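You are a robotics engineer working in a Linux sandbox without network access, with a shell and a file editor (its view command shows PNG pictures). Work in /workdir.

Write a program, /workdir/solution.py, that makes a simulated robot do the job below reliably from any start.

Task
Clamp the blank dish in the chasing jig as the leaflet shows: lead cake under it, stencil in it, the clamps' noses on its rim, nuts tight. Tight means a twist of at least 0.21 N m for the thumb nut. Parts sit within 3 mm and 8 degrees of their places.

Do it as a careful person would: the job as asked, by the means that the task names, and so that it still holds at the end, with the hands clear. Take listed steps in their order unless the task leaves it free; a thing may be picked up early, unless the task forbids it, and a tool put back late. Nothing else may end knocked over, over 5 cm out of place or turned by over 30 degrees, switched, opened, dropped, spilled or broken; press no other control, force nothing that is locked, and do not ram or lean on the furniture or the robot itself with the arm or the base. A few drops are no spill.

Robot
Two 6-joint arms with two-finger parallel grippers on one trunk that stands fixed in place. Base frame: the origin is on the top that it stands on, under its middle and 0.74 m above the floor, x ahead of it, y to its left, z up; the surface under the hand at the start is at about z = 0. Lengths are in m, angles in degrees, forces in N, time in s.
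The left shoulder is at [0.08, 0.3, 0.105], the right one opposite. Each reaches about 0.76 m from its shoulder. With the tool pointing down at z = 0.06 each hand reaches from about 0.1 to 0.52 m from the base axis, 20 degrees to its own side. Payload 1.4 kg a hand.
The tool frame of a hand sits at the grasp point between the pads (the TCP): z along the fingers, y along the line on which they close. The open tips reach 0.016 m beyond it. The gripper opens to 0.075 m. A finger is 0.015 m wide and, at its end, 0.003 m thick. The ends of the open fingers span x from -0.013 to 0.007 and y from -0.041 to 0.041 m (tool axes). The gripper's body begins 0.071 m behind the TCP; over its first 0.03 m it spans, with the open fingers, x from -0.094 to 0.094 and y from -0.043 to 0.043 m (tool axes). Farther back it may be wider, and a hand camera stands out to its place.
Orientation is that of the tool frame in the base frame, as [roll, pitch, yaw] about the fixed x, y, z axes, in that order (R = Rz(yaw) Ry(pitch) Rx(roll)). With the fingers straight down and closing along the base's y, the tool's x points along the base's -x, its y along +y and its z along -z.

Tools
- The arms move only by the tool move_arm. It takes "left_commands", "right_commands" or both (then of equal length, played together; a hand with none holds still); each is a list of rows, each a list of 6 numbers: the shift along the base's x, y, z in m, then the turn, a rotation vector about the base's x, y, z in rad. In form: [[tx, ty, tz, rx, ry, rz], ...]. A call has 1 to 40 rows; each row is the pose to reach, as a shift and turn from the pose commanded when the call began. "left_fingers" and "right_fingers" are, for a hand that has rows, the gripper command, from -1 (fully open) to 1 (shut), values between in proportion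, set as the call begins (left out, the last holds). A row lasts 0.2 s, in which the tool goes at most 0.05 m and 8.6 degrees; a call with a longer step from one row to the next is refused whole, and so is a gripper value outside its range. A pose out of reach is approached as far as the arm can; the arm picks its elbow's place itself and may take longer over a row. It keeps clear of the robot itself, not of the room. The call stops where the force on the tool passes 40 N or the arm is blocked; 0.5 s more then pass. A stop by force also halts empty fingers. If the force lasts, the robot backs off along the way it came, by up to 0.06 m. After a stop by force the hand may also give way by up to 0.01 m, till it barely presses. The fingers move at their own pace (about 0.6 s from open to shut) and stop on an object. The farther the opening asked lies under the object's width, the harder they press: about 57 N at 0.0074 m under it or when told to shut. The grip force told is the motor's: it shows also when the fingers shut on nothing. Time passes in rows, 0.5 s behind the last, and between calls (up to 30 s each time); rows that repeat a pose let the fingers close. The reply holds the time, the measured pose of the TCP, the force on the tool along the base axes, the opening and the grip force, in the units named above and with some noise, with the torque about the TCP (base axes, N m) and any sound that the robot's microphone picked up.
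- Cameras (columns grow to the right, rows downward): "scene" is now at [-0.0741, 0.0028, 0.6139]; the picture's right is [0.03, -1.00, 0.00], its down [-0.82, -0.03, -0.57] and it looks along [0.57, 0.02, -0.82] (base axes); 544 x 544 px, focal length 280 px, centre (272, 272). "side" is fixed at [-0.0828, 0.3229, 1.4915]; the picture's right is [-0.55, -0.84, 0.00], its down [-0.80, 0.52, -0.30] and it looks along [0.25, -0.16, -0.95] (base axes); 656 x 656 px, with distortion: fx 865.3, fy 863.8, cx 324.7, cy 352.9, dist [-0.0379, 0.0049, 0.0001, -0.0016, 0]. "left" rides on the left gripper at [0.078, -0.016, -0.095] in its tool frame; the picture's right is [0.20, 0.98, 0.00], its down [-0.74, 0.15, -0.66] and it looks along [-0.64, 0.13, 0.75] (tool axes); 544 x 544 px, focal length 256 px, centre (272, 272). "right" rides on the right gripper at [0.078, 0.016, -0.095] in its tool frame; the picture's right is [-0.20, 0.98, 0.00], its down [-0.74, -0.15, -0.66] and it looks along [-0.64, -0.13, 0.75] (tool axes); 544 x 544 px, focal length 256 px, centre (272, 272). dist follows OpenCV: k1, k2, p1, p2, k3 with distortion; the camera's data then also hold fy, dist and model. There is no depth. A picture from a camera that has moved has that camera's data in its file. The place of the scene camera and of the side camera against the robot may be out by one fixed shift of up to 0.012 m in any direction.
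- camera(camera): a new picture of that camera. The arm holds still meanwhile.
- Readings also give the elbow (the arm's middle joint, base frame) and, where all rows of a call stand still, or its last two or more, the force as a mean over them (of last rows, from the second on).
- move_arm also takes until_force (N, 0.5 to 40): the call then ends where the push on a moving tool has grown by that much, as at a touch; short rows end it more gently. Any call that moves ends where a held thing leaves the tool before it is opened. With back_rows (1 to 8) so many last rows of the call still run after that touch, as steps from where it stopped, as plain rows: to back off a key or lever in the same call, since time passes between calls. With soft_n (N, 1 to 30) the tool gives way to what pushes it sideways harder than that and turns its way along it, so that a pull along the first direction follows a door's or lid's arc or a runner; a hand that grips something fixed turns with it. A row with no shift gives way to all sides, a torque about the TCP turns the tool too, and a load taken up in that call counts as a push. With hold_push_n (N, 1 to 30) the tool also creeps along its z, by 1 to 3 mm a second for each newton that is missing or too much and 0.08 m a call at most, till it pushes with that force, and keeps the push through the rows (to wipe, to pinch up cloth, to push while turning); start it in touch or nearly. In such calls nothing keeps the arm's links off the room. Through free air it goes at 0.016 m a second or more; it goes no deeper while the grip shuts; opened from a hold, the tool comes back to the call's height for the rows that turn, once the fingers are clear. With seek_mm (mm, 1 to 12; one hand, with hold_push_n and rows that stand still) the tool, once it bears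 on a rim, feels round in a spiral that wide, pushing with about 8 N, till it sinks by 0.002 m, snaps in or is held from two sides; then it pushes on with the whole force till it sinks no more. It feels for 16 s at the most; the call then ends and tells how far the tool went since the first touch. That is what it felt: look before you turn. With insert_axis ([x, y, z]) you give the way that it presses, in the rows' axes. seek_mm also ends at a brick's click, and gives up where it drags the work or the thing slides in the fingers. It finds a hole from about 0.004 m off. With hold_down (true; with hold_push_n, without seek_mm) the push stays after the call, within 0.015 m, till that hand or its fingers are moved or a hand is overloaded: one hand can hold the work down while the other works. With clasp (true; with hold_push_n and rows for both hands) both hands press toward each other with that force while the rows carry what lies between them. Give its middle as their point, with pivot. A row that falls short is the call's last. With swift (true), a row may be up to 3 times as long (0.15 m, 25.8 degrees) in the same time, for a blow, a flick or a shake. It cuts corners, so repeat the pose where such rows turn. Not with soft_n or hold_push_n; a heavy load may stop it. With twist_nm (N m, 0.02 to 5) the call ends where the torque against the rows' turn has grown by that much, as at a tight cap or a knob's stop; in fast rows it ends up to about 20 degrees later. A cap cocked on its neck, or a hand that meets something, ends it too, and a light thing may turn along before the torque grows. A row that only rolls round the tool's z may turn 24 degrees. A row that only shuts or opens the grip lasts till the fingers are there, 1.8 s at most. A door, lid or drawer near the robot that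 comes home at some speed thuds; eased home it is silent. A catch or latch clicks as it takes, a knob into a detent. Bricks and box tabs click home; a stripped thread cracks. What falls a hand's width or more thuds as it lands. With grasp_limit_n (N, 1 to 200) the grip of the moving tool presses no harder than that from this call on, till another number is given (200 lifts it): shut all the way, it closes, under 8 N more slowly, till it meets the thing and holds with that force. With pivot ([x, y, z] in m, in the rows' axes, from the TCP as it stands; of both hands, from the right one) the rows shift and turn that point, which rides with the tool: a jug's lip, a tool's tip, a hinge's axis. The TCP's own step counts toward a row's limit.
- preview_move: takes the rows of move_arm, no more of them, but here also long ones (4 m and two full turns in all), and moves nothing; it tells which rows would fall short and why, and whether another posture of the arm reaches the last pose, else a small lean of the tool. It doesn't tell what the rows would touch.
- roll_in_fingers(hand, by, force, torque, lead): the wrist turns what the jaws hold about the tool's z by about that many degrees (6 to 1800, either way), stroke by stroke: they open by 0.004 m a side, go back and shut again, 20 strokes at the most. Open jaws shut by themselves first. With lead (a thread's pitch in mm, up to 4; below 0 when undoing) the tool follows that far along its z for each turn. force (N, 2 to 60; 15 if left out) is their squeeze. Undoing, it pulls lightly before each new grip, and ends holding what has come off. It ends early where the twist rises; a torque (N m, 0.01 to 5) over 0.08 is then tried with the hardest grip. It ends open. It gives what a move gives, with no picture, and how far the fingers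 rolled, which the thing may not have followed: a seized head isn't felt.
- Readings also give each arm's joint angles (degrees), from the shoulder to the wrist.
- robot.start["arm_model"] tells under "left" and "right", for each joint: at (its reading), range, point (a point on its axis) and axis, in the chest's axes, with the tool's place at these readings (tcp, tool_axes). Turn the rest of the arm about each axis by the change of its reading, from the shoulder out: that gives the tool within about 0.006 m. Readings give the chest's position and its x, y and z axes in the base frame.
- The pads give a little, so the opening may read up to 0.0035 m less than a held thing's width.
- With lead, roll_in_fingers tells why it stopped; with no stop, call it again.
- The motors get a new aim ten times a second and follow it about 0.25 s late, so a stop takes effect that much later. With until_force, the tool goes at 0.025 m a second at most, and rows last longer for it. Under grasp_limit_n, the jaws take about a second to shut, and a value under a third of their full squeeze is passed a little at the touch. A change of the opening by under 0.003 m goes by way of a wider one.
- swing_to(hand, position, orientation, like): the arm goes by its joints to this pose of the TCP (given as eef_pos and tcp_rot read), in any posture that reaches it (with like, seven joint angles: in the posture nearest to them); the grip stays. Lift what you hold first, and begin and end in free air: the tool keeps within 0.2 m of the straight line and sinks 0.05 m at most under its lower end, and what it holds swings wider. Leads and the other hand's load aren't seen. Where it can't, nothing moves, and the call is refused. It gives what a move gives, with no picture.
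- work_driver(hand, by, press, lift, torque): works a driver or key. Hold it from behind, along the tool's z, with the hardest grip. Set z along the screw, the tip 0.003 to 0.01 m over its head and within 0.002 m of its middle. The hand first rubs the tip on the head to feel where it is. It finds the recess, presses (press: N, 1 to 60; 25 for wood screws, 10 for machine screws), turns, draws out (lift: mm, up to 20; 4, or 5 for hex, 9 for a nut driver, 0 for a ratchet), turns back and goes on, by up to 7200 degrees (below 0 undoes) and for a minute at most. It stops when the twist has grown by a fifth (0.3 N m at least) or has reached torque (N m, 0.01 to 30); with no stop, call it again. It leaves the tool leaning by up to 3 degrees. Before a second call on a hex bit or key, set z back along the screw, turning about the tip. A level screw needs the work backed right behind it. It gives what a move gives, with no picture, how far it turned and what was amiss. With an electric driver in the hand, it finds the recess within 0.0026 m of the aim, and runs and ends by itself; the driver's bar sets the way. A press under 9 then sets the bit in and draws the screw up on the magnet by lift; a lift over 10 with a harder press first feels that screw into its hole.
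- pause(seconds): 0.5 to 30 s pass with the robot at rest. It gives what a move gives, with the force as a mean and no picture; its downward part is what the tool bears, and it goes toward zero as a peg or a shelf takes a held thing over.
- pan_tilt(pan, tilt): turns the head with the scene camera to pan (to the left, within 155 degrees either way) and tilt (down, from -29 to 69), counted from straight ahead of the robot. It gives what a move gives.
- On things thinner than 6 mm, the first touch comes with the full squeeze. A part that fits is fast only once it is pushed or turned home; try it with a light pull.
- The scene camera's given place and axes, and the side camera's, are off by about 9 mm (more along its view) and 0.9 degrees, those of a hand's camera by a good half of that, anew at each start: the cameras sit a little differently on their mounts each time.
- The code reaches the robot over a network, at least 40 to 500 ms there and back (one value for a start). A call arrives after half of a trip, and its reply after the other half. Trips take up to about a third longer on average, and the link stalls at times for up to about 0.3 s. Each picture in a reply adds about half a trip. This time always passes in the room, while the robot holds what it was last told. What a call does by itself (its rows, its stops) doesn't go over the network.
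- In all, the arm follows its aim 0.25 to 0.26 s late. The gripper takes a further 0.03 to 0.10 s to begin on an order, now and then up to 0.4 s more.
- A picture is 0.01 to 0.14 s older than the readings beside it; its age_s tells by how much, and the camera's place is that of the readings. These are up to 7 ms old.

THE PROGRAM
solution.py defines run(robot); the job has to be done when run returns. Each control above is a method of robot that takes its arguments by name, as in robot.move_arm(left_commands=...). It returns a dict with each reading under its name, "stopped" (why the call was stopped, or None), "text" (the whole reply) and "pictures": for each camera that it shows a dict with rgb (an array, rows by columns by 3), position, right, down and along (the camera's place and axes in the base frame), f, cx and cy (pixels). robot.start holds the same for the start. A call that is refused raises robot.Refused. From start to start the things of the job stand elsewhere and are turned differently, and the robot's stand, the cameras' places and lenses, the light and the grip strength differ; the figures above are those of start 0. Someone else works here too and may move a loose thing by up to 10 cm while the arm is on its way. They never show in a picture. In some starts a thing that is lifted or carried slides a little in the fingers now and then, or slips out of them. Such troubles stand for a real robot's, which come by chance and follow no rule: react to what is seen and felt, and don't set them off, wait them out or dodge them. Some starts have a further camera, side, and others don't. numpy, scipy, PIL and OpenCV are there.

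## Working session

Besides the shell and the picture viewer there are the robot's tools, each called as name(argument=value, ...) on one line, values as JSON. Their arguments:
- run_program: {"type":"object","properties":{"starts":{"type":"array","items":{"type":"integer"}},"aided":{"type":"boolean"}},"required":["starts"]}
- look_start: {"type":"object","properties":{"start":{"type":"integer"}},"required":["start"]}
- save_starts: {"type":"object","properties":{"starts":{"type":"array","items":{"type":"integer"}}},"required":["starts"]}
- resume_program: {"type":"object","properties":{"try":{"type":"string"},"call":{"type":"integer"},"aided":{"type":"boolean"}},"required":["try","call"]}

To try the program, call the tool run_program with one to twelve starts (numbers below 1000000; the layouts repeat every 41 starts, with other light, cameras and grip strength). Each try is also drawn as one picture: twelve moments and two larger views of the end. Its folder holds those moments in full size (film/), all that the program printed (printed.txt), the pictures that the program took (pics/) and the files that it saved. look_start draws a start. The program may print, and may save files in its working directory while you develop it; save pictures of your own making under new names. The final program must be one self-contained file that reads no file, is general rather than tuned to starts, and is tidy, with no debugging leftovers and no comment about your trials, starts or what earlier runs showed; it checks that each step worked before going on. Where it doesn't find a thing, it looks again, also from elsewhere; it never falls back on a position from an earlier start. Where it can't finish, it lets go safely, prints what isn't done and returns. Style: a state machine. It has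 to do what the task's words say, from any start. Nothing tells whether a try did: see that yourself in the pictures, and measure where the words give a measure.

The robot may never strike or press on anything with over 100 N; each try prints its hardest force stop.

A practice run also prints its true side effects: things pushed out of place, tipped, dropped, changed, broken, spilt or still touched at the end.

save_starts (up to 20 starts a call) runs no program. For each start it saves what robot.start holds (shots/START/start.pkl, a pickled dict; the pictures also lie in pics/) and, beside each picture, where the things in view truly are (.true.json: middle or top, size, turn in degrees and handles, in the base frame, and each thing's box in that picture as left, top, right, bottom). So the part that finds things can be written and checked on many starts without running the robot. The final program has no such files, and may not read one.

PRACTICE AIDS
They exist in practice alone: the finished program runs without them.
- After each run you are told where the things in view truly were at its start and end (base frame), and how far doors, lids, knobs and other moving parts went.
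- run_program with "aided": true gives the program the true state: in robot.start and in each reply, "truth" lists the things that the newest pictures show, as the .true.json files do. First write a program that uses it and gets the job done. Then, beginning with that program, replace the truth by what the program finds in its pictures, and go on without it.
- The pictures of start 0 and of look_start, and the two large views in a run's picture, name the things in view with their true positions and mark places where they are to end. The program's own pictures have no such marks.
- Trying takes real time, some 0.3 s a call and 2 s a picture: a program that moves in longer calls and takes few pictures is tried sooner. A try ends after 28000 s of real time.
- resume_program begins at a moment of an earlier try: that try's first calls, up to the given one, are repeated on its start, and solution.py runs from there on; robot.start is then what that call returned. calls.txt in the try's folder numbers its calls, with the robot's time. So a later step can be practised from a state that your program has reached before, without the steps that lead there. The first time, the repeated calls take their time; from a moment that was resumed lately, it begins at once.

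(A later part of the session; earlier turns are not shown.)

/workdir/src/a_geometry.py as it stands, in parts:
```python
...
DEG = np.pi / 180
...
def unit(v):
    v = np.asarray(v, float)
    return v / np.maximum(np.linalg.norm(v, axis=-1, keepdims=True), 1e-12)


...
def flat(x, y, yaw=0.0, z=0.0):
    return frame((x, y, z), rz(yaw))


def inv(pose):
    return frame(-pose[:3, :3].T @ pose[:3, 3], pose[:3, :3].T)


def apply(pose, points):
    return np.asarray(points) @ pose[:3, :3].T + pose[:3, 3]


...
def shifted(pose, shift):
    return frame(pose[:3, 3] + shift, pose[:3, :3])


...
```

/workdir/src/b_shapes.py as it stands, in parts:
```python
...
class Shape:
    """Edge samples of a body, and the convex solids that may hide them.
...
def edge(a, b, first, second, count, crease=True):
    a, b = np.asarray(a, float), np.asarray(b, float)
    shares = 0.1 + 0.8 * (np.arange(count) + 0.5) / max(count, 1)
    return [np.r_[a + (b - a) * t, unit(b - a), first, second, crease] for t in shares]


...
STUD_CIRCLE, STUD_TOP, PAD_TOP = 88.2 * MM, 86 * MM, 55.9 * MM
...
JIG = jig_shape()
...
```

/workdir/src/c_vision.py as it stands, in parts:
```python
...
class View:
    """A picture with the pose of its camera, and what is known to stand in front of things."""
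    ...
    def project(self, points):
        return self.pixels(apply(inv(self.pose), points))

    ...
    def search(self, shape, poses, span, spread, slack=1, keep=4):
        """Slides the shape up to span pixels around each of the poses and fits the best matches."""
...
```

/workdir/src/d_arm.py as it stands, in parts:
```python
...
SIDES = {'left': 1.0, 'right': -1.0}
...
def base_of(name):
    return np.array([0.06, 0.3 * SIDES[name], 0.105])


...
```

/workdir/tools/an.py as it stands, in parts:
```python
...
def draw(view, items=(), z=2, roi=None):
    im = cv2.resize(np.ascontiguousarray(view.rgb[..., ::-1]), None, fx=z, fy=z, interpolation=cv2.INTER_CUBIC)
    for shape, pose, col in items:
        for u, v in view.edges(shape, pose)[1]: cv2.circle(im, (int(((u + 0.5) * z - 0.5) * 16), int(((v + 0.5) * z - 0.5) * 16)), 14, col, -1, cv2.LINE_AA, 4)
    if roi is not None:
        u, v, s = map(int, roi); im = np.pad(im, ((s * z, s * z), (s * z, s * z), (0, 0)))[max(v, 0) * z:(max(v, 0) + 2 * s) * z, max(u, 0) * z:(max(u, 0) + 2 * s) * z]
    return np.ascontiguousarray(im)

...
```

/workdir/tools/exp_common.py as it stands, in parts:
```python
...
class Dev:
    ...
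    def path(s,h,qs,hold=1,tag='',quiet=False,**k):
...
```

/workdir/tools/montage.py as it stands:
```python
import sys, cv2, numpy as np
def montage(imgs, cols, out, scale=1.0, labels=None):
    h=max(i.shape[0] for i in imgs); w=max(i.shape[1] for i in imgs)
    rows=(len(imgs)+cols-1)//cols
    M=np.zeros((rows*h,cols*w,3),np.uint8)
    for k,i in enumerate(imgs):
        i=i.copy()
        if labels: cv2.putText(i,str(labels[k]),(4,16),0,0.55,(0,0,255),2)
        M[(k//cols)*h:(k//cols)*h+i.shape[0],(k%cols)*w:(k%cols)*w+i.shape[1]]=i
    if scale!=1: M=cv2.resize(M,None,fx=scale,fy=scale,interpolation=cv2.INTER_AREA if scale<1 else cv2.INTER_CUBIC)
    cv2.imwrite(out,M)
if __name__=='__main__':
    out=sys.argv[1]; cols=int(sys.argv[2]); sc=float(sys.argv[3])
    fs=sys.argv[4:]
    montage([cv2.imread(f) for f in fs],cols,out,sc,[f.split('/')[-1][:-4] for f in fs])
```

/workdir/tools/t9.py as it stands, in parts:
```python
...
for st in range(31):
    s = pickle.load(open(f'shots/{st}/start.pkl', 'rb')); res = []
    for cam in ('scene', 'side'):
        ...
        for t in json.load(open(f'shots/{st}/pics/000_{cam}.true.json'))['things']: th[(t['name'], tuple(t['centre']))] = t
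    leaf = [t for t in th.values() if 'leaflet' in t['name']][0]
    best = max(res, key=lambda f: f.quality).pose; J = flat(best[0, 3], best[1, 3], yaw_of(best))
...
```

```bash
cd /workdir; sed -i "s/    leaf = \[t for t in th.values() if 'leaflet' in t\['name'\]\]\[0\]/    leaf = ([t for t in th.values() if 'leaflet' in t['name']] + [dict(centre=[0,0,0],yaw=0)])[0]/" tools/t9.py; python3 tools/t9.py
```

```text
0 [318.  37.] 0 q0.71 | [328.  25.] 0 q0.81 | leaf [314. -34.] 1 10
1 [335. 131.] -45 q0.86 | [329. 133.] -45 q0.80 | leaf [293. -50.] 4 10
2 [ 347. -266.] 1 q0.84 | [ 338. -257.] -1 q0.40 | leaf [-342.  271.] 89 9
3 [316.  36.] 0 q0.78 | [338.  35.] -0 q0.78 | leaf [278.  84.] 16 10
4 [336. 137.] 0 q0.77 | [341. 141.] 1 q0.52 | leaf [255.  73.] -9 10
5 [408. 216.] -45 q0.82 | [392. 212.] -45 q0.81 | leaf [245.  64.] 2 10
6 [320. 122.] -45 q0.85 | [329. 145.] -45 q0.59 | leaf [312.   1.] 4 10
7 [339. 324.] 0 q0.65 | [349. 324.] -0 q0.75 | leaf [266. -32.] -12 10
8 [326. -73.] -1 q0.71 | [335. -71.] 1 q0.82 | leaf [294.   3.] 6 10
9 [327. -55.] 1 q0.67 | [332. -79.] 0 q0.78 | leaf [296. -79.] -1 9
10 [232. 339.] 1 q0.66 | [241. 338.] -0 q0.60 | leaf [319.   8.] -1 10
11 [ 311. -156.] 0 q0.77 | [ 326. -167.] -0 q0.63 | leaf [339.  32.] -3 10
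12 [349. 350.] 0 q0.66 | [343. 325.] 0 q0.52 | leaf [225.  99.] 7 10
13 [232. 181.] -1 q0.75 | [234. 188.] -0 q0.71 | leaf [326.  -1.] 3 10
14 [332.  33.] 1 q0.73 | [336.  35.] 1 q0.74 | leaf [312.  57.] -4 10
15 [385. 219.] -45 q0.86 | [403. 200.] -45 q0.51 | leaf [298. -85.] -5 10
16 [324. 123.] -46 q0.84 | [316. 139.] -45 q0.60 | leaf [275.  56.] 0 10
17 [289. 179.] -0 q0.78 | [293. 170.] -1 q0.60 | leaf [310.  48.] -4 10
18 [348. 142.] -0 q0.71 | [336. 138.] 0 q0.83 | leaf [ 240. -117.] 4 10
19 [ 340. -185.] -1 q0.85 | [631. -85.] -35 q0.24 | leaf [286. -60.] -1 10
20 [413. 206.] -45 q0.77 | [-41. -91.] -35 q0.24 | leaf [277.  68.] -11 10
21 [337. 136.] 1 q0.81 | [344. 131.] -0 q0.72 | leaf [269. -32.] -9 10
22 [355. 336.] 0 q0.71 | [332. 335.] 0 q0.44 | leaf [237. -61.] 0 10
23 [338. 140.] -45 q0.82 | [331. 128.] -45 q0.51 | leaf [272. -16.] 15 10
24 [338.  22.] -1 q0.82 | [336.  25.] 0 q0.71 | leaf [ 298. -119.] 9 10
25 [341.  38.] 0 q0.85 | [333.  27.] 0 q0.72 | leaf [291.  38.] 4 10
26 [330. 228.] -0 q0.71 | [335. 216.] -0 q0.49 | leaf [296. -97.] -4 10
27 [331. 221.] -0 q0.74 | [328. 225.] -0 q0.58 | leaf [332. -11.] -2 10
28 [343. 334.] 0 q0.61 | [343. 334.] 0 q0.56 | leaf [281. -71.] -3 10
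29 [328.  79.] 0 q0.72 | [340.  87.] 0 q0.80 | leaf [276.  60.] 2 10
30 [354.  40.] 1 q0.82 | [336.  30.] 1 q0.81 | leaf [276.  59.] -9 10
```

View /workdir/v/a.png

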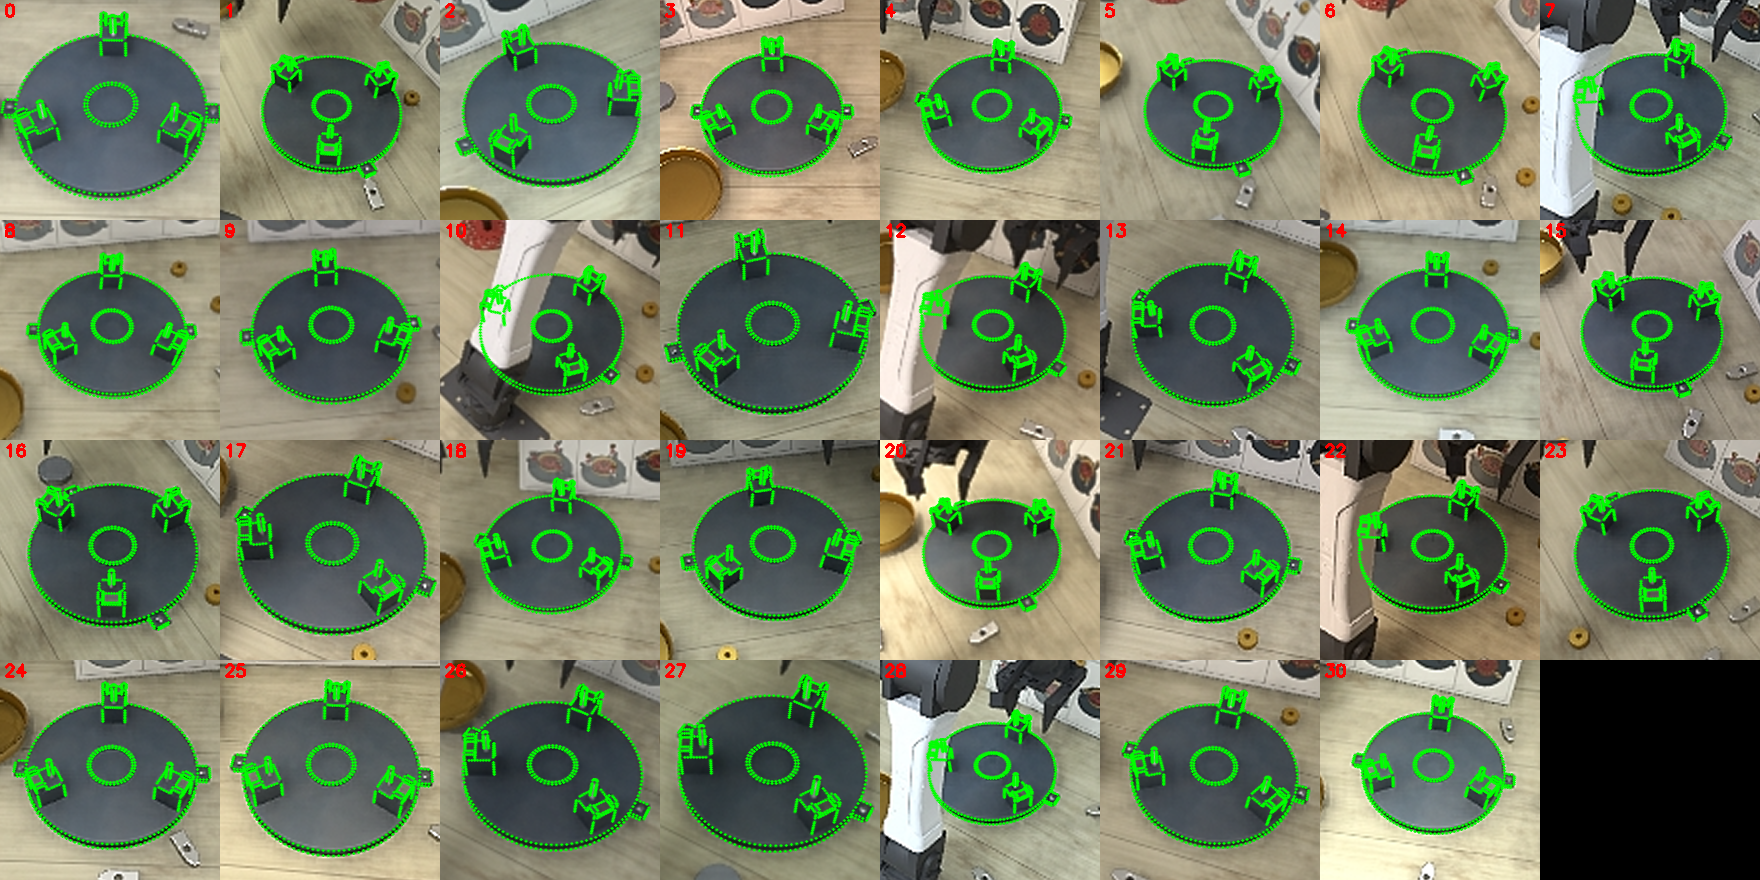

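```bash
cd /workdir; python3 - <<'E'
import sys; sys.path.insert(0,'tools')
from an import *
O=pickle.load(open('v/layouts.pkl','rb'))
for st,o in O.items():
    J=o['J']; d=lambda p:'%3.0f/%3.0f'%tuple(np.linalg.norm(np.array(p[:2])-base_of(h)[:2])*1e3 for h in SIDES)
    s='%2d studs '%st+' '.join(d((J@flat(0,0,k*120*DEG)@flat(STUD_CIRCLE,0))[:3,3]) for k in range(3))
    for nm in ('cake','dish','stencil','clamp','nut'):
        s+=' |'+nm[:2]+' '+' '.join(d(t['centre']) for t in o['things'] if nm in t['name'])
    print(s)
P={nm:np.array([apply(inv(o['J']),t['centre'])[:2] for o in O.values() for t in o['things'] if nm in t['name']])*1e3 for nm in ('cake','dish','stencil','clamp','nut')}
for k,v in P.items(): print(k,v.min(0),v.max(0))
E
```

```text
 0 studs 451/482 300/459 417/335 |ca 165/452 |di 249/590 |st 402/822 |cl 852/411 562/474 627/329 |nu 510/204 474/164 674/307
 1 studs 409/499 310/596 270/450 |ca 321/772 |di 495/908 |st 647/790 |cl 458/335 470/140 306/355 |nu 456/235 450/460 331/287
 2 studs 678/377 546/265 688/248 |ca 450/435 |di 398/271 |st 347/546 |cl 703/160 809/248 939/405 |nu 784/184 1064/546 926/328
 3 studs 452/496 301/473 414/349 |ca 311/611 |di 176/483 |st 167/656 |cl 608/362 513/109 470/269 |nu 872/479 777/419 709/320
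 4 studs 399/569 248/563 334/429 |ca 201/772 |di 291/721 |st 515/985 |cl 544/253 640/241 639/175 |nu 451/299 473/350 564/419
 5 studs 436/612 370/706 284/558 |ca 616/1028 |di 360/828 |st 657/987 |cl 221/440 168/436 293/446 |nu 355/290 295/372 130/501
 6 studs 402/482 298/580 266/435 |ca 601/952 |di 268/757 |st 503/815 |cl 392/208 342/347 280/344 |nu 468/455 430/227 401/338
 7 studs 378/729 265/743 250/600 |ca 464/951 |di 221/796 |st 553/1128 |cl 406/364 523/383 369/565 |nu 253/367 108/589 151/522
 8 studs 518/430 374/382 504/277 |ca 256/692 |di 207/451 |st 336/598 |cl 786/298 580/188 736/302 |nu 646/331 642/420 825/378
 9 studs 523/423 379/375 509/270 |ca 149/522 |di 268/556 |st 460/810 |cl 704/384 597/248 |nu 488/207 662/174 432/191
10 studs 263/691 171/726 134/577 |ca 398/996 |di 206/793 |st 408/940 |cl 361/435 396/204 163/496 |nu 359/298 252/508 332/623
11 studs 569/369 433/302 572/218 |ca 166/509 |di 290/365 |st 433/685 |cl 871/290 773/352 843/388 |nu 527/101 704/134 771/311
12 studs 380/751 275/766 247/623 |ca 195/794 |di 392/918 |st 447/1037 |cl 210/488 424/578 362/401 |nu 446/345 318/531 207/424
13 studs 286/546 135/572 233/424 |ca 386/983 |di 182/762 |st 348/871 |cl 508/159 245/362 382/340 |nu 391/241 597/390 460/363
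14 studs 449/495 298/472 413/348 |ca 302/799 |di 374/649 |st 520/894 |cl 329/300 606/255 656/135 |nu 550/475 661/410 512/308
15 studs 413/599 348/697 261/551 |ca 588/1039 |di 445/888 |st 707/941 |cl 291/426 411/464 209/415 |nu 353/288  96/550 405/418
16 studs 405/485 303/584 267/440 |ca 396/694 |di 291/781 |st 612/925 |cl 385/215 548/223 269/337 |nu 395/366 384/276 356/259
17 studs 340/574 191/586 270/443 |ca 332/928 |di 251/747 |st 389/952 |cl 443/297 169/434 522/319 |nu 238/397 543/112 596/300
18 studs 398/569 247/563 333/429 |ca 301/827 |di 152/635 |st 430/873 |cl 647/351 709/320 383/217 |nu 446/368 605/142 561/363
19 studs 611/385 472/306 607/238 |ca 203/541 |di 263/393 |st 456/546 |cl 730/272 997/553 790/339 |nu 384/255 672/100 789/403
20 studs 444/608 376/701 292/552 |ca 514/985 |di 360/803 |st 712/1035 |cl 216/498 203/432 123/642 |nu 412/255 488/359 517/142
21 studs 400/569 248/561 336/428 |ca 362/861 |di 152/657 |st 562/955 |cl 487/138 636/307 678/497 |nu 289/374 489/384 584/319
22 studs 385/743 274/755 255/613 |ca 416/1008 |di 191/781 |st 452/968 |cl 350/431 496/522 189/468 |nu 411/620 275/509 441/265
23 studs 407/509 309/605 266/459 |ca 509/851 |di 286/775 |st 635/845 |cl 372/340 505/209 298/336 |nu 140/511 408/233 229/371
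24 studs 461/487 309/463 424/339 |ca 259/788 |di 346/626 |st 426/823 |cl 307/331 403/273 573/285 |nu 735/202 688/311 640/340
25 studs 453/501 301/477 414/353 |ca 195/714 |di 344/670 |st 550/938 |cl 566/367 468/258 672/410 |nu 570/244 648/226 749/323
26 studs 365/638 227/646 270/505 |ca 308/908 |di 345/804 |st 577/1060 |cl 459/432 186/424 618/463 |nu 452/577 390/485 436/286
27 studs 368/633 227/639 275/499 |ca 132/512 |di 178/773 |st 343/887 |cl 434/579 223/424 491/137 |nu 503/449 432/473 374/304
28 studs 373/735 263/750 242/607 |ca 485/1058 |di 190/778 |st 490/986 |cl 349/508 111/522 246/359 |nu 355/404 544/388 424/578
29 studs 425/534 272/520 373/390 |ca 193/779 |di 228/664 |st 543/940 |cl 656/414 498/294 178/446 |nu 542/386 515/502 531/179
30 studs 461/512 309/484 420/363 |ca 199/775 |di 174/590 |st 375/845 |cl 549/435 295/323 802/425 |nu 593/370 507/200 529/271
cake [-274.31  -17.5 ] [ 84.55 498.82]
dish [-251.31  133.86] [ 94.24 379.03]
stencil [-163.85  257.66] [253.35 481.39]
clamp [-276.49 -489.64] [209.27  52.37]
nut [-286.45 -477.54] [200.72 112.13]
```

```bash
cd /workdir; python3 - <<'E'
import sys; sys.path.insert(0,'tools')
from an import *
O=pickle.load(open('v/layouts.pkl','rb')); ims=[]
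def leaf(xt):
    c=np.array([[-0.0965,0.21,0.002],[-0.0965,-0.21,0.002],[xt,-0.21,0.265],[xt,0.21,0.265]]); n=unit(np.cross(c[1]-c[0],c[2]-c[1]))
    return Shape(sum((edge(a,b,n,-n,30) for a,b in zip(c,np.roll(c,-1,0))),[]))
for st in (0,1,5,12,18,23):
    s=pickle.load(open(f'shots/{st}/start.pkl','rb')); v=View(s['pictures']['scene']); o=O[st]
    f=v.search(JIG,[o['J']],14,(0.02,0.02,0.002,0.01,0.01,0.02))
    T=flat(*o['leaf']['centre'][:2],(o['leaf']['yaw']+90)*DEG); T=shifted(T,(f.pose-o['J'])[:3,3])
    ims.append(draw(v,[(leaf(0.0965),T,(0,255,0)),(leaf(0.05),T,(255,0,0))],2,(*v.project(T[:3,3]+[0,0,0.13]),120)))
montage(ims,3,'v/a.png')
E
```

```text
(no output)
```

```bash
cd /workdir && ls . src exp tools && cat mk.sh && cat src/a_geometry.py src/b_shapes.py
```

```text
.:
__pycache__
exp
mk.sh
pics
runs
shots
solution.py
src
start0
tools
v

exp:
head.py
x1.py
x2.py
x3.py

src:
a_geometry.py
b_shapes.py
c_vision.py
d_arm.py
e_calib.py

tools:
an.py
e1.py
e2.py
e3.py
e4.py
edges0.py
exp_common.py
jig0.py
kin0.py
lib0.py
montage.py
shapefit.py
t1.py
t2.py
t3.py
t4.py
t4b.py
t5.py
t6.py
t7.py
t8.py
t9.py
#!/bin/bash
cd /workdir; cat src/[a-e]_*.py exp/head.py "$@" > solution.py; python3 -m py_compile solution.py
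import itertools
from collections import namedtuple
from functools import lru_cache

import cv2
import numpy as np
from scipy import ndimage
from scipy.optimize import least_squares
from scipy.spatial import ConvexHull
from scipy.spatial.transform import Rotation

MM = 0.001
DEG = np.pi / 180
UP = np.array([0.0, 0.0, 1.0])


class Trouble(Exception):
    """A step did not work out and has to be tried anew."""


# ---------------------------------------------------------------- geometry

def rx(a):
    c, s = np.cos(a), np.sin(a)
    return np.array([[1, 0, 0], [0, c, -s], [0, s, c]])


def ry(a):
    c, s = np.cos(a), np.sin(a)
    return np.array([[c, 0, s], [0, 1, 0], [-s, 0, c]])


def rz(a):
    c, s = np.cos(a), np.sin(a)
    return np.array([[c, -s, 0], [s, c, 0], [0, 0, 1]])


def unit(v):
    v = np.asarray(v, float)
    return v / np.maximum(np.linalg.norm(v, axis=-1, keepdims=True), 1e-12)


def wrap(a, period=2 * np.pi):
    return (a + period / 2) % period - period / 2


def frame(position=(0, 0, 0), axes=None):
    pose = np.eye(4)
    pose[:3, 3] = position
    if axes is not None:
        pose[:3, :3] = axes
    return pose


def flat(x, y, yaw=0.0, z=0.0):
    return frame((x, y, z), rz(yaw))


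def inv(pose):
    return frame(-pose[:3, :3].T @ pose[:3, 3], pose[:3, :3].T)


def apply(pose, points):
    return np.asarray(points) @ pose[:3, :3].T + pose[:3, 3]


def twist(x):
    return frame(x[:3], cv2.Rodrigues(np.asarray(x[3:6], float))[0])


def turn_of(axes):
    return Rotation.from_matrix(axes).as_rotvec()


def untwist(pose):
    return np.r_[pose[:3, 3], turn_of(pose[:3, :3])]


def shifted(pose, shift):
    return frame(pose[:3, 3] + shift, pose[:3, :3])


def raised(pose, height):
    return shifted(pose, height * UP)


def between(a, b, share):
    turn = cv2.Rodrigues(share * turn_of(b[:3, :3] @ a[:3, :3].T))[0]
    return frame(a[:3, 3] + share * (b[:3, 3] - a[:3, 3]), turn @ a[:3, :3])


def yaw_of(pose):
    return np.arctan2(pose[1, 0], pose[0, 0])


def tilt_of(pose):
    return np.arccos(np.clip(pose[2, 2], -1, 1))


def apart(a, b):
    """Distance of two poses as seen from above."""
    return np.linalg.norm(a[:2, 3] - b[:2, 3])


def downward(yaw, lean=0.0):
    """Tool axes with the camera looking towards yaw and the fingers leaning that way."""
    return rz(yaw) @ ry(np.pi - lean)


# ---------------------------------------------------------------- shapes

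class Shape:
    """Edge samples of a body, and the convex solids that may hide them.

    A row holds a point, the edge's direction, the normals of the two faces that meet
    there, and whether the edge also shows where it is no outline.
    """

    def __init__(self, rows=(), solids=()):
        self.rows = np.reshape(np.asarray(rows, float), (-1, 13))
        self.solids = list(solids)

    def __add__(self, other):
        return Shape(np.vstack([self.rows, other.rows]), self.solids + other.solids)

    def moved(self, pose):
        axes, rows = pose[:3, :3], self.rows.copy()
        rows[:, :12] = (rows[:, :12].reshape(-1, 3) @ axes.T).reshape(-1, 12)
        rows[:, :3] += pose[:3, 3]
        normals = [s[:, :3] @ axes.T for s in self.solids]
        return Shape(rows, [np.c_[n, s[:, 3] - n @ pose[:3, 3]] for n, s in zip(normals, self.solids)])

    def seen_from(self, eye):
        rows = self.rows
        sight = eye - rows[:, :3]
        first, second = (rows[:, 6:9] * sight).sum(1) > 0, (rows[:, 9:12] * sight).sum(1) > 0
        rows = rows[(first != second) | (first & second & (rows[:, 12] > 0))]
        return rows[~hidden(rows[:, :3], eye, self.solids)]


def hidden(points, eye, solids, swell=-0.2 * MM):
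    """Tells for each point whether one of the solids lies between it and the eye."""
    out = np.zeros(len(points), bool)
    length = np.linalg.norm(eye - points, axis=1)
    rays = (eye - points) / length[:, None]
    for faces in solids:
        height, rate = points @ faces[:, :3].T + faces[:, 3] - swell, rays @ faces[:, :3].T
        reach = -height / np.where(np.abs(rate) < 1e-9, 1e-9, rate)
        enter = np.where(rate < 0, reach, -np.inf).max(1)
        leave = np.where(rate >= 0, reach, np.inf).min(1)
        out |= (leave > np.maximum(enter, 0) + 0.25 * MM) & (enter < length)
    return out


def solid(points):
    return np.unique(np.round(ConvexHull(points).equations, 7), axis=0)


def edge(a, b, first, second, count, crease=True):
    a, b = np.asarray(a, float), np.asarray(b, float)
    shares = 0.1 + 0.8 * (np.arange(count) + 0.5) / max(count, 1)
    return [np.r_[a + (b - a) * t, unit(b - a), first, second, crease] for t in shares]


def prism(outline, foot, top, counts, upright, foot_edges=True):
    """An upright prism over an anticlockwise outline; sizes in mm."""
    outline, foot, top = np.array(outline) * MM, foot * MM, top * MM
    sides = list(zip(outline, np.roll(outline, -1, 0)))
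    normals = [unit([b[1] - a[1], a[0] - b[0], 0]) for a, b in sides]
    rows = []
    for i, (a, b) in enumerate(sides):
        rows += edge([*a, top], [*b, top], UP, normals[i], counts[i])
        rows += edge([*a, foot], [*b, foot], -UP, normals[i], counts[i] * foot_edges)
        rows += edge([*a, foot], [*a, top], normals[i - 1], normals[i], upright)
    return Shape(rows, [solid([[*p, z] for p in outline for z in (foot, top)])])


def box(x0, x1, y0, y1, *rest):
    return prism([[x0, y0], [x1, y0], [x1, y1], [x0, y1]], *rest)


def lathe(profile, count, upright=0, filled=True, creases=True):
    """A body of revolution with a profile of (radius, height) points; sizes in mm."""
    def at(v, a):
        return np.array([v[0] * np.cos(a), v[0] * np.sin(a), v[1]])

    profile = np.array(profile) * MM
    steps = np.diff(profile, axis=0)
    normals = unit(np.c_[steps[:, 1], -steps[:, 0]])
    rows = [np.r_[at(profile[i], a), -np.sin(a), np.cos(a), 0, at(normals[i - 1], a), at(normals[i], a), creases]
            for i in range(1, len(profile) - 1) for a in np.arange(count) * 2 * np.pi / count]
    for i, normal in enumerate(normals):
        if normal[0] > 0.9 and steps[i, 1] > 4 * MM:
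            for a in np.arange(0, 360, 10) * DEG:
                rows += edge(at(profile[i], a), at(profile[i + 1], a),
                             at(normal, a - 5 * DEG), at(normal, a + 5 * DEG), upright, False)
    corners = [at(v, a) for v in profile for a in np.arange(0, 360, 18) * DEG]
    return Shape(rows, [solid(corners)] if filled else [])


def loft(near, far, count, cap=0):
    """The solid between two quadrilaterals, of which only the outline shows."""
    middle = np.vstack([near, far]).mean(0)
    normals, rows = [], []
    for i, j in zip(range(4), (1, 2, 3, 0)):
        normal = unit(np.cross(far[j] - near[i], far[i] - near[j]))
        normals.append(normal * np.sign(normal @ (near[i] + near[j] + far[i] + far[j] - 4 * middle)))
    for i, j in zip(range(4), (1, 2, 3, 0)):
        rows += edge(near[i], far[i], normals[i - 1], normals[i], count, False)
        rows += edge(near[i], near[j], UP, normals[i], cap, False)
    return Shape(rows, [solid(np.vstack([near, far]))])


# Cross-sections of a finger in mm: tool z, its two x and its two distances from the jaw.
FINGER = ((14.33, 5.99, -6.15, 0.0, 2.81), (-12.3, 6.01, -29.03, 0.72, 7.53), (-52.0, 6.27, -65.02, 3.56, 23.91))
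TIP = FINGER[0][0] * MM


def finger_sections(width, side):
    return [np.array([[x * MM, side * (width / 2 + y * MM), z * MM]
                      for x, y in ((front, inner), (front, outer), (back, outer), (back, inner))])
            for z, front, back, inner, outer in FINGER]


def fingers_shape(width):
    shape = Shape()
    for side in (1, -1):
        tip, knee, root = finger_sections(width, side)
        shape += loft(tip, knee, 16, 4) + loft(knee, root, 16)
    return shape


PLATE_RADIUS, PLATE_TOP = 122 * MM, 13.9 * MM
STUD_CIRCLE, STUD_TOP, PAD_TOP = 88.2 * MM, 86 * MM, 55.9 * MM


def jig_shape():
    """The jig, with its x axis through the block that faces the leaflet."""
    shape = lathe([[0, 0], [122, 0], [122, 13.9], [0, 13.9]], 120)
    shape += lathe([[33.5, 13.9], [33.5, 19.3], [29.8, 19.3], [29.8, 13.9]], 40, filled=False)
    post = box(78.9, 116, -16.4, 16.4, 13.9, 50.6, [8] * 4, 8, False)
    post += box(102.4, 116, -10.7, 10.7, 50.6, 55.9, [5] * 4, 0, False)
    for y in (10.7, -16.9):
        post += box(102.4, 116.2, y, y + 6.2, 50.6, 62.9, [4, 1, 4, 1], 3, False)
    post += lathe([[2.9, 50.6], [2.9, 85], [1.9, 86], [0, 86]], 14, 10, creases=False).moved(flat(STUD_CIRCLE, 0))
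    lug = box(117, 140.2, -11.8, 11.8, 0, 6.2, [4, 5, 4, 0], 0)
    for piece, turns in ((post, (0, 120, 240)), (lug, (90, 270))):
        for turn in turns:
            shape += piece.moved(flat(0, 0, turn * DEG))
    return shape


def bore(radius, top):
    return lathe([[radius + 1, top], [radius, top], [radius, top - 2]], 20, filled=False)


JIG = jig_shape()
SHAPES = {
    'cake': lathe([[0, 0], [28, 0], [28, 14], [0, 14]], 72, 3),
    'dish': lathe([[0, 0], [63, 0], [70, 31], [0, 31]], 90, 4)
    + lathe([[68.5, 31], [67.5, 31], [62, 3]], 90, filled=False),
    'stencil': lathe([[0, 0], [60.5, 0], [60.5, 1], [0, 1]], 90, creases=False)
    + lathe([[8.5, 1], [8.5, 28]], 24, 8) + lathe([[0, 28], [10, 28], [10, 36], [0, 36]], 24, 3),
    'clamp': prism([[24.8, -3.9], [24.8, 3.9], [12.8, 9.9], [-25.8, 9.9], [-25.8, -9.9], [12.8, -9.9]],
                   0, 12, [4, 6, 14, 8, 14, 6], 3) + bore(5.1, 12),
    'nut': lathe([[0, 0], [13.8, 0], [13.8, 15], [0, 15]], 48, 4) + bore(4.3, 15),
}
```

```bash
cd /workdir && cat src/c_vision.py src/e_calib.py
```

```text
# ---------------------------------------------------------------- pictures

Fit = namedtuple('Fit', 'pose quality count weight')
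FACINGS = 8


class View:
    """A picture with the pose of its camera, and what is known to stand in front of things."""

    def __init__(self, picture, pose=None):
        self.rgb = np.asarray(picture['rgb'])
        self.image = cv2.GaussianBlur(self.rgb.astype(np.float32), (0, 0), 0.6)
        self.focal = picture['f']
        self.centre = np.array([picture['cx'], picture['cy']]) - 0.5
        self.pose = camera_pose(picture) if pose is None else pose
        self.blocked = np.zeros(self.rgb.shape[:2], bool)
        self.screens = []
        self.responses = {}

    def pixels(self, points):
        """Projects points given in the camera's frame."""
        return points[..., :2] / np.maximum(points[..., 2:], 1e-3) * self.focal + self.centre

    def project(self, points):
        return self.pixels(apply(inv(self.pose), points))

    def clear(self, pixels):
        size = np.array(self.blocked.shape[::-1])
        column, row = np.moveaxis(np.clip(np.round(pixels), 0, size - 1).astype(int), -1, 0)
        return ((pixels > 3) & (pixels < size - 4)).all(-1) & ~self.blocked[row, column]

    def block(self, points, margin):
        """Marks the picture of a convex body, given in the camera's frame, as not to be used."""
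        points = points[points[:, 2] > 10 * MM]
        if len(points) > 2:
            mask = np.zeros(self.blocked.shape, np.uint8)
            outline = cv2.convexHull(np.clip(self.pixels(points), -5000, 5000).astype(np.int32))
            cv2.fillConvexPoly(mask, outline, 1)
            cv2.polylines(mask, [outline], True, 1, 2 * margin + 1)
            self.blocked |= mask > 0

    def edges(self, shape, pose):
        """The edge samples that should show: their points, pixels and normals in the picture."""
        local = inv(self.pose) @ pose
        rows = shape.seen_from(inv(local)[:3, 3])
        rows = rows[self.clear(self.pixels(apply(local, rows[:, :3])))]
        rows = rows[~hidden(apply(pose, rows[:, :3]), self.pose[:3, 3], self.screens, 1.0 * MM)]
        pixels = self.pixels(apply(local, rows[:, :3]))
        along = unit(self.pixels(apply(local, rows[:, :3] + 1e-4 * rows[:, 3:6])) - pixels)
        return rows[:, :3], pixels, along[:, ::-1] * [1, -1]

    def sample(self, pixels, image=None):
        pixels = pixels.astype(np.float32)
        return cv2.remap(self.image if image is None else image, pixels[..., 0], pixels[..., 1],
                         cv2.INTER_CUBIC, borderMode=cv2.BORDER_REPLICATE)

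    def nearest_edges(self, pixels, normals, reach):
        """Distance along each normal to the likeliest edge, and that edge's contrast."""
        steps = np.arange(-reach - 1, reach + 1.01, 0.5)
        lines = pixels[:, None] + steps[None, :, None] * normals[:, None]
        along = (normals[:, ::-1] * [1, -1])[:, None]
        profile = sum(self.sample(lines + offset * along) for offset in (-1.5, 0, 1.5)) / 3
        slope, steps = np.linalg.norm(profile[:, 2:] - profile[:, :-2], axis=2), steps[1:-1]
        inner = slope[:, 1:-1]
        score = ((inner >= slope[:, :-2]) & (inner > slope[:, 2:])) * np.sqrt(inner)
        score *= np.exp(-0.5 * (steps[1:-1] / (0.8 * reach)) ** 2)
        best, found = score.argmax(1) + 1, score.max(1) > 0
        before, peak, after = (slope[np.arange(len(pixels)), best + k] for k in (-1, 0, 1))
        distance = steps[best] + 0.25 * (before - after) / np.minimum(before - 2 * peak + after, -1e-6)
        return distance * found, peak * found

    def fit(self, shape, pose, spread, reaches=(6, 4, 3, 2, 2), prior=None):
        """Moves a shape until its edges lie on those of the picture.

        spread says how far it may be from the prior pose, along and about its own axes.
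        """
        prior, stiffness = pose if prior is None else prior, np.diag(1 / np.array(spread) ** 2)
        for reach in reaches:
            points, pixels, normals = self.edges(shape, pose)
            if len(points) < 10:
                return Fit(pose, 0.0, 0, np.zeros((6, 6)))
            distance, contrast = self.nearest_edges(pixels, normals, reach)
            goal, trust = (pixels * normals).sum(1) + distance, np.clip(contrast / 16, 0, 1)
            for _ in range(4):
                local = inv(self.pose) @ pose
                seen = apply(local, points)
                error = goal - (self.pixels(seen) * normals).sum(1)
                rate = np.c_[normals, -(normals * seen[:, :2]).sum(1) / seen[:, 2]]
                rate = rate * self.focal / seen[:, 2:] @ local[:3, :3]
                rate = np.c_[rate, np.cross(points, rate)]
                share = trust / (1 + (error / (0.25 * reach)) ** 2)
                weight = rate.T @ (rate * share[:, None])
                pull = rate.T @ (share * error) - stiffness @ untwist(inv(prior) @ pose)
                pose = pose @ twist(np.linalg.solve(weight + stiffness, pull))
        return Fit(pose, float((trust * (np.abs(error) < 0.8)).mean()), len(points), weight)

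    def response(self, slack):
        """For each facing, how much an edge of that facing lies within slack of each pixel."""
        if slack not in self.responses:
            maps = edge_maps(self.image) * ~self.blocked
            disc = cv2.getStructuringElement(cv2.MORPH_ELLIPSE, (2 * slack + 1,) * 2)
            self.responses[slack] = np.array([cv2.blur(cv2.dilate(m, disc), (3, 3)) for m in maps])
        return self.responses[slack]

    def search(self, shape, poses, span, spread, slack=1, keep=4):
        """Slides the shape up to span pixels around each of the poses and fits the best matches."""
        maps = np.pad(self.response(slack), ((0, 0), (span, span), (span, span)))
        stride, found = max(slack, 1), []
        for pose in poses:
            points, pixels, normals = self.edges(shape, pose)
            if len(points) < 10:
                continue
            thin = slice(None, None, len(points) // 200 + 1)
            score = np.mean([maps[k, v:v + 2 * span + 1:stride, u:u + 2 * span + 1:stride] for (u, v), k
                             in zip(np.round(pixels[thin]).astype(int), facing_of(normals[thin]))], axis=0)
            for row, column in zip(*np.nonzero(score == ndimage.maximum_filter(score, 7))):
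                found.append((score[row, column], pose, points.mean(0), np.array([column, row]) * stride - span))
        fits = []
        for _, pose, middle, slide in sorted(found, key=lambda f: -f[0])[:keep]:
            start = self.slid(pose, middle, slide, spread)
            fits.append(self.fit(shape, start, spread, (3 * slack + 2, 2 * slack + 2, 3, 2, 2), prior=pose))
        return max(fits, key=lambda f: f.quality, default=Fit(poses[0], 0.0, 0, np.zeros((6, 6))))

    def slid(self, pose, point, slide, spread):
        """The likeliest pose in which the given point of a body shows so many pixels away."""
        goal, variance = self.project(apply(pose, point)) + slide, np.array(spread) ** 2
        for _ in range(3):
            here = self.project(apply(pose, point))
            rate = np.array([self.project(apply(pose @ twist(step), point)) - here
                             for step in 1e-5 * np.eye(6)]).T / 1e-5
            pose = pose @ twist(variance * (rate.T @ np.linalg.solve(rate * variance @ rate.T + 0.1 * np.eye(2),
                                                                     goal - here)))
        return pose


def camera_pose(picture):
    axes = np.array([picture['right'], picture['down'], picture['along']], float).T
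    return frame(picture['position'], Rotation.from_matrix(axes).as_matrix())


def facing_of(normals):
    return np.round(np.arctan2(normals[:, 1], normals[:, 0]) / np.pi * FACINGS).astype(int) % FACINGS


def edge_maps(image, contrast=8.0):
    """Edge strength from 0 to 1, for each direction in which an edge may face."""
    dx, dy = (cv2.Sobel(image, cv2.CV_32F, *order) / 8 for order in ((1, 0), (0, 1)))
    xx, yy, xy = (dx * dx).sum(2), (dy * dy).sum(2), (dx * dy).sum(2)
    strength, facing = np.sqrt(xx + yy), 0.5 * np.arctan2(2 * xy, xx - yy)
    strength = strength ** 2 / (strength ** 2 + contrast ** 2)
    return np.array([strength * np.cos(facing - k * np.pi / FACINGS) ** 8 for k in range(FACINGS)], np.float32)


# ---------------------------------------------------------------- calibration

class Calibration:
    """Solves for the jig's pose and the arms' errors from views of the jig."""

    ERROR_SPREAD = np.r_[np.array([2, 0.8, 0.8, 3.5, 3.5, 2]) * DEG, 20 * MM, 20 * MM, 6 * MM]

    def __init__(self, arms, jig):
        self.arms, self.sightings = arms, []
        self.guess = np.array([jig[0, 3], jig[1, 3], yaw_of(jig)])
        self.place = self.guess.copy()

    @property
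    def jig(self):
        return flat(*self.place)

    def add(self, arm, view, fit):
        floor = np.diag(np.array([0.4 * MM] * 3 + [0.15 * DEG] * 3) ** 2)
        covariance = np.linalg.inv(fit.weight + 1e-3 * np.eye(6)) + floor
        self.sightings.append((arm, view.joints, inv(view.pose) @ fit.pose,
                               np.linalg.cholesky(np.linalg.inv(covariance)).T))
        start = np.concatenate([self.place] + [a.errors for a in self.arms])
        solution = least_squares(self.misfit, start, loss='soft_l1', f_scale=2.0, x_scale='jac', max_nfev=12).x
        self.place = solution[:3]
        for a, errors in zip(self.arms, solution[3:].reshape(-1, 9)):
            a.errors = errors

    def misfit(self, x):
        jig, errors = flat(*x[:3]), dict(zip(self.arms, x[3:].reshape(-1, 9)))
        terms = [(x[:3] - self.guess) / [15 * MM, 15 * MM, 3 * DEG]]
        for arm in self.arms:
            slip = (arm.pose_at(arm.home, errors[arm]) - forward(arm.name, arm.home))[:3, 3]
            terms += [errors[arm] / self.ERROR_SPREAD, slip / (5 * MM)]
        for arm, q, seen, weight in self.sightings:
            terms.append(weight @ untwist(inv(arm.pose_at(q, errors[arm]) @ arm.mount @ seen) @ jig))
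        return np.concatenate(terms)
```

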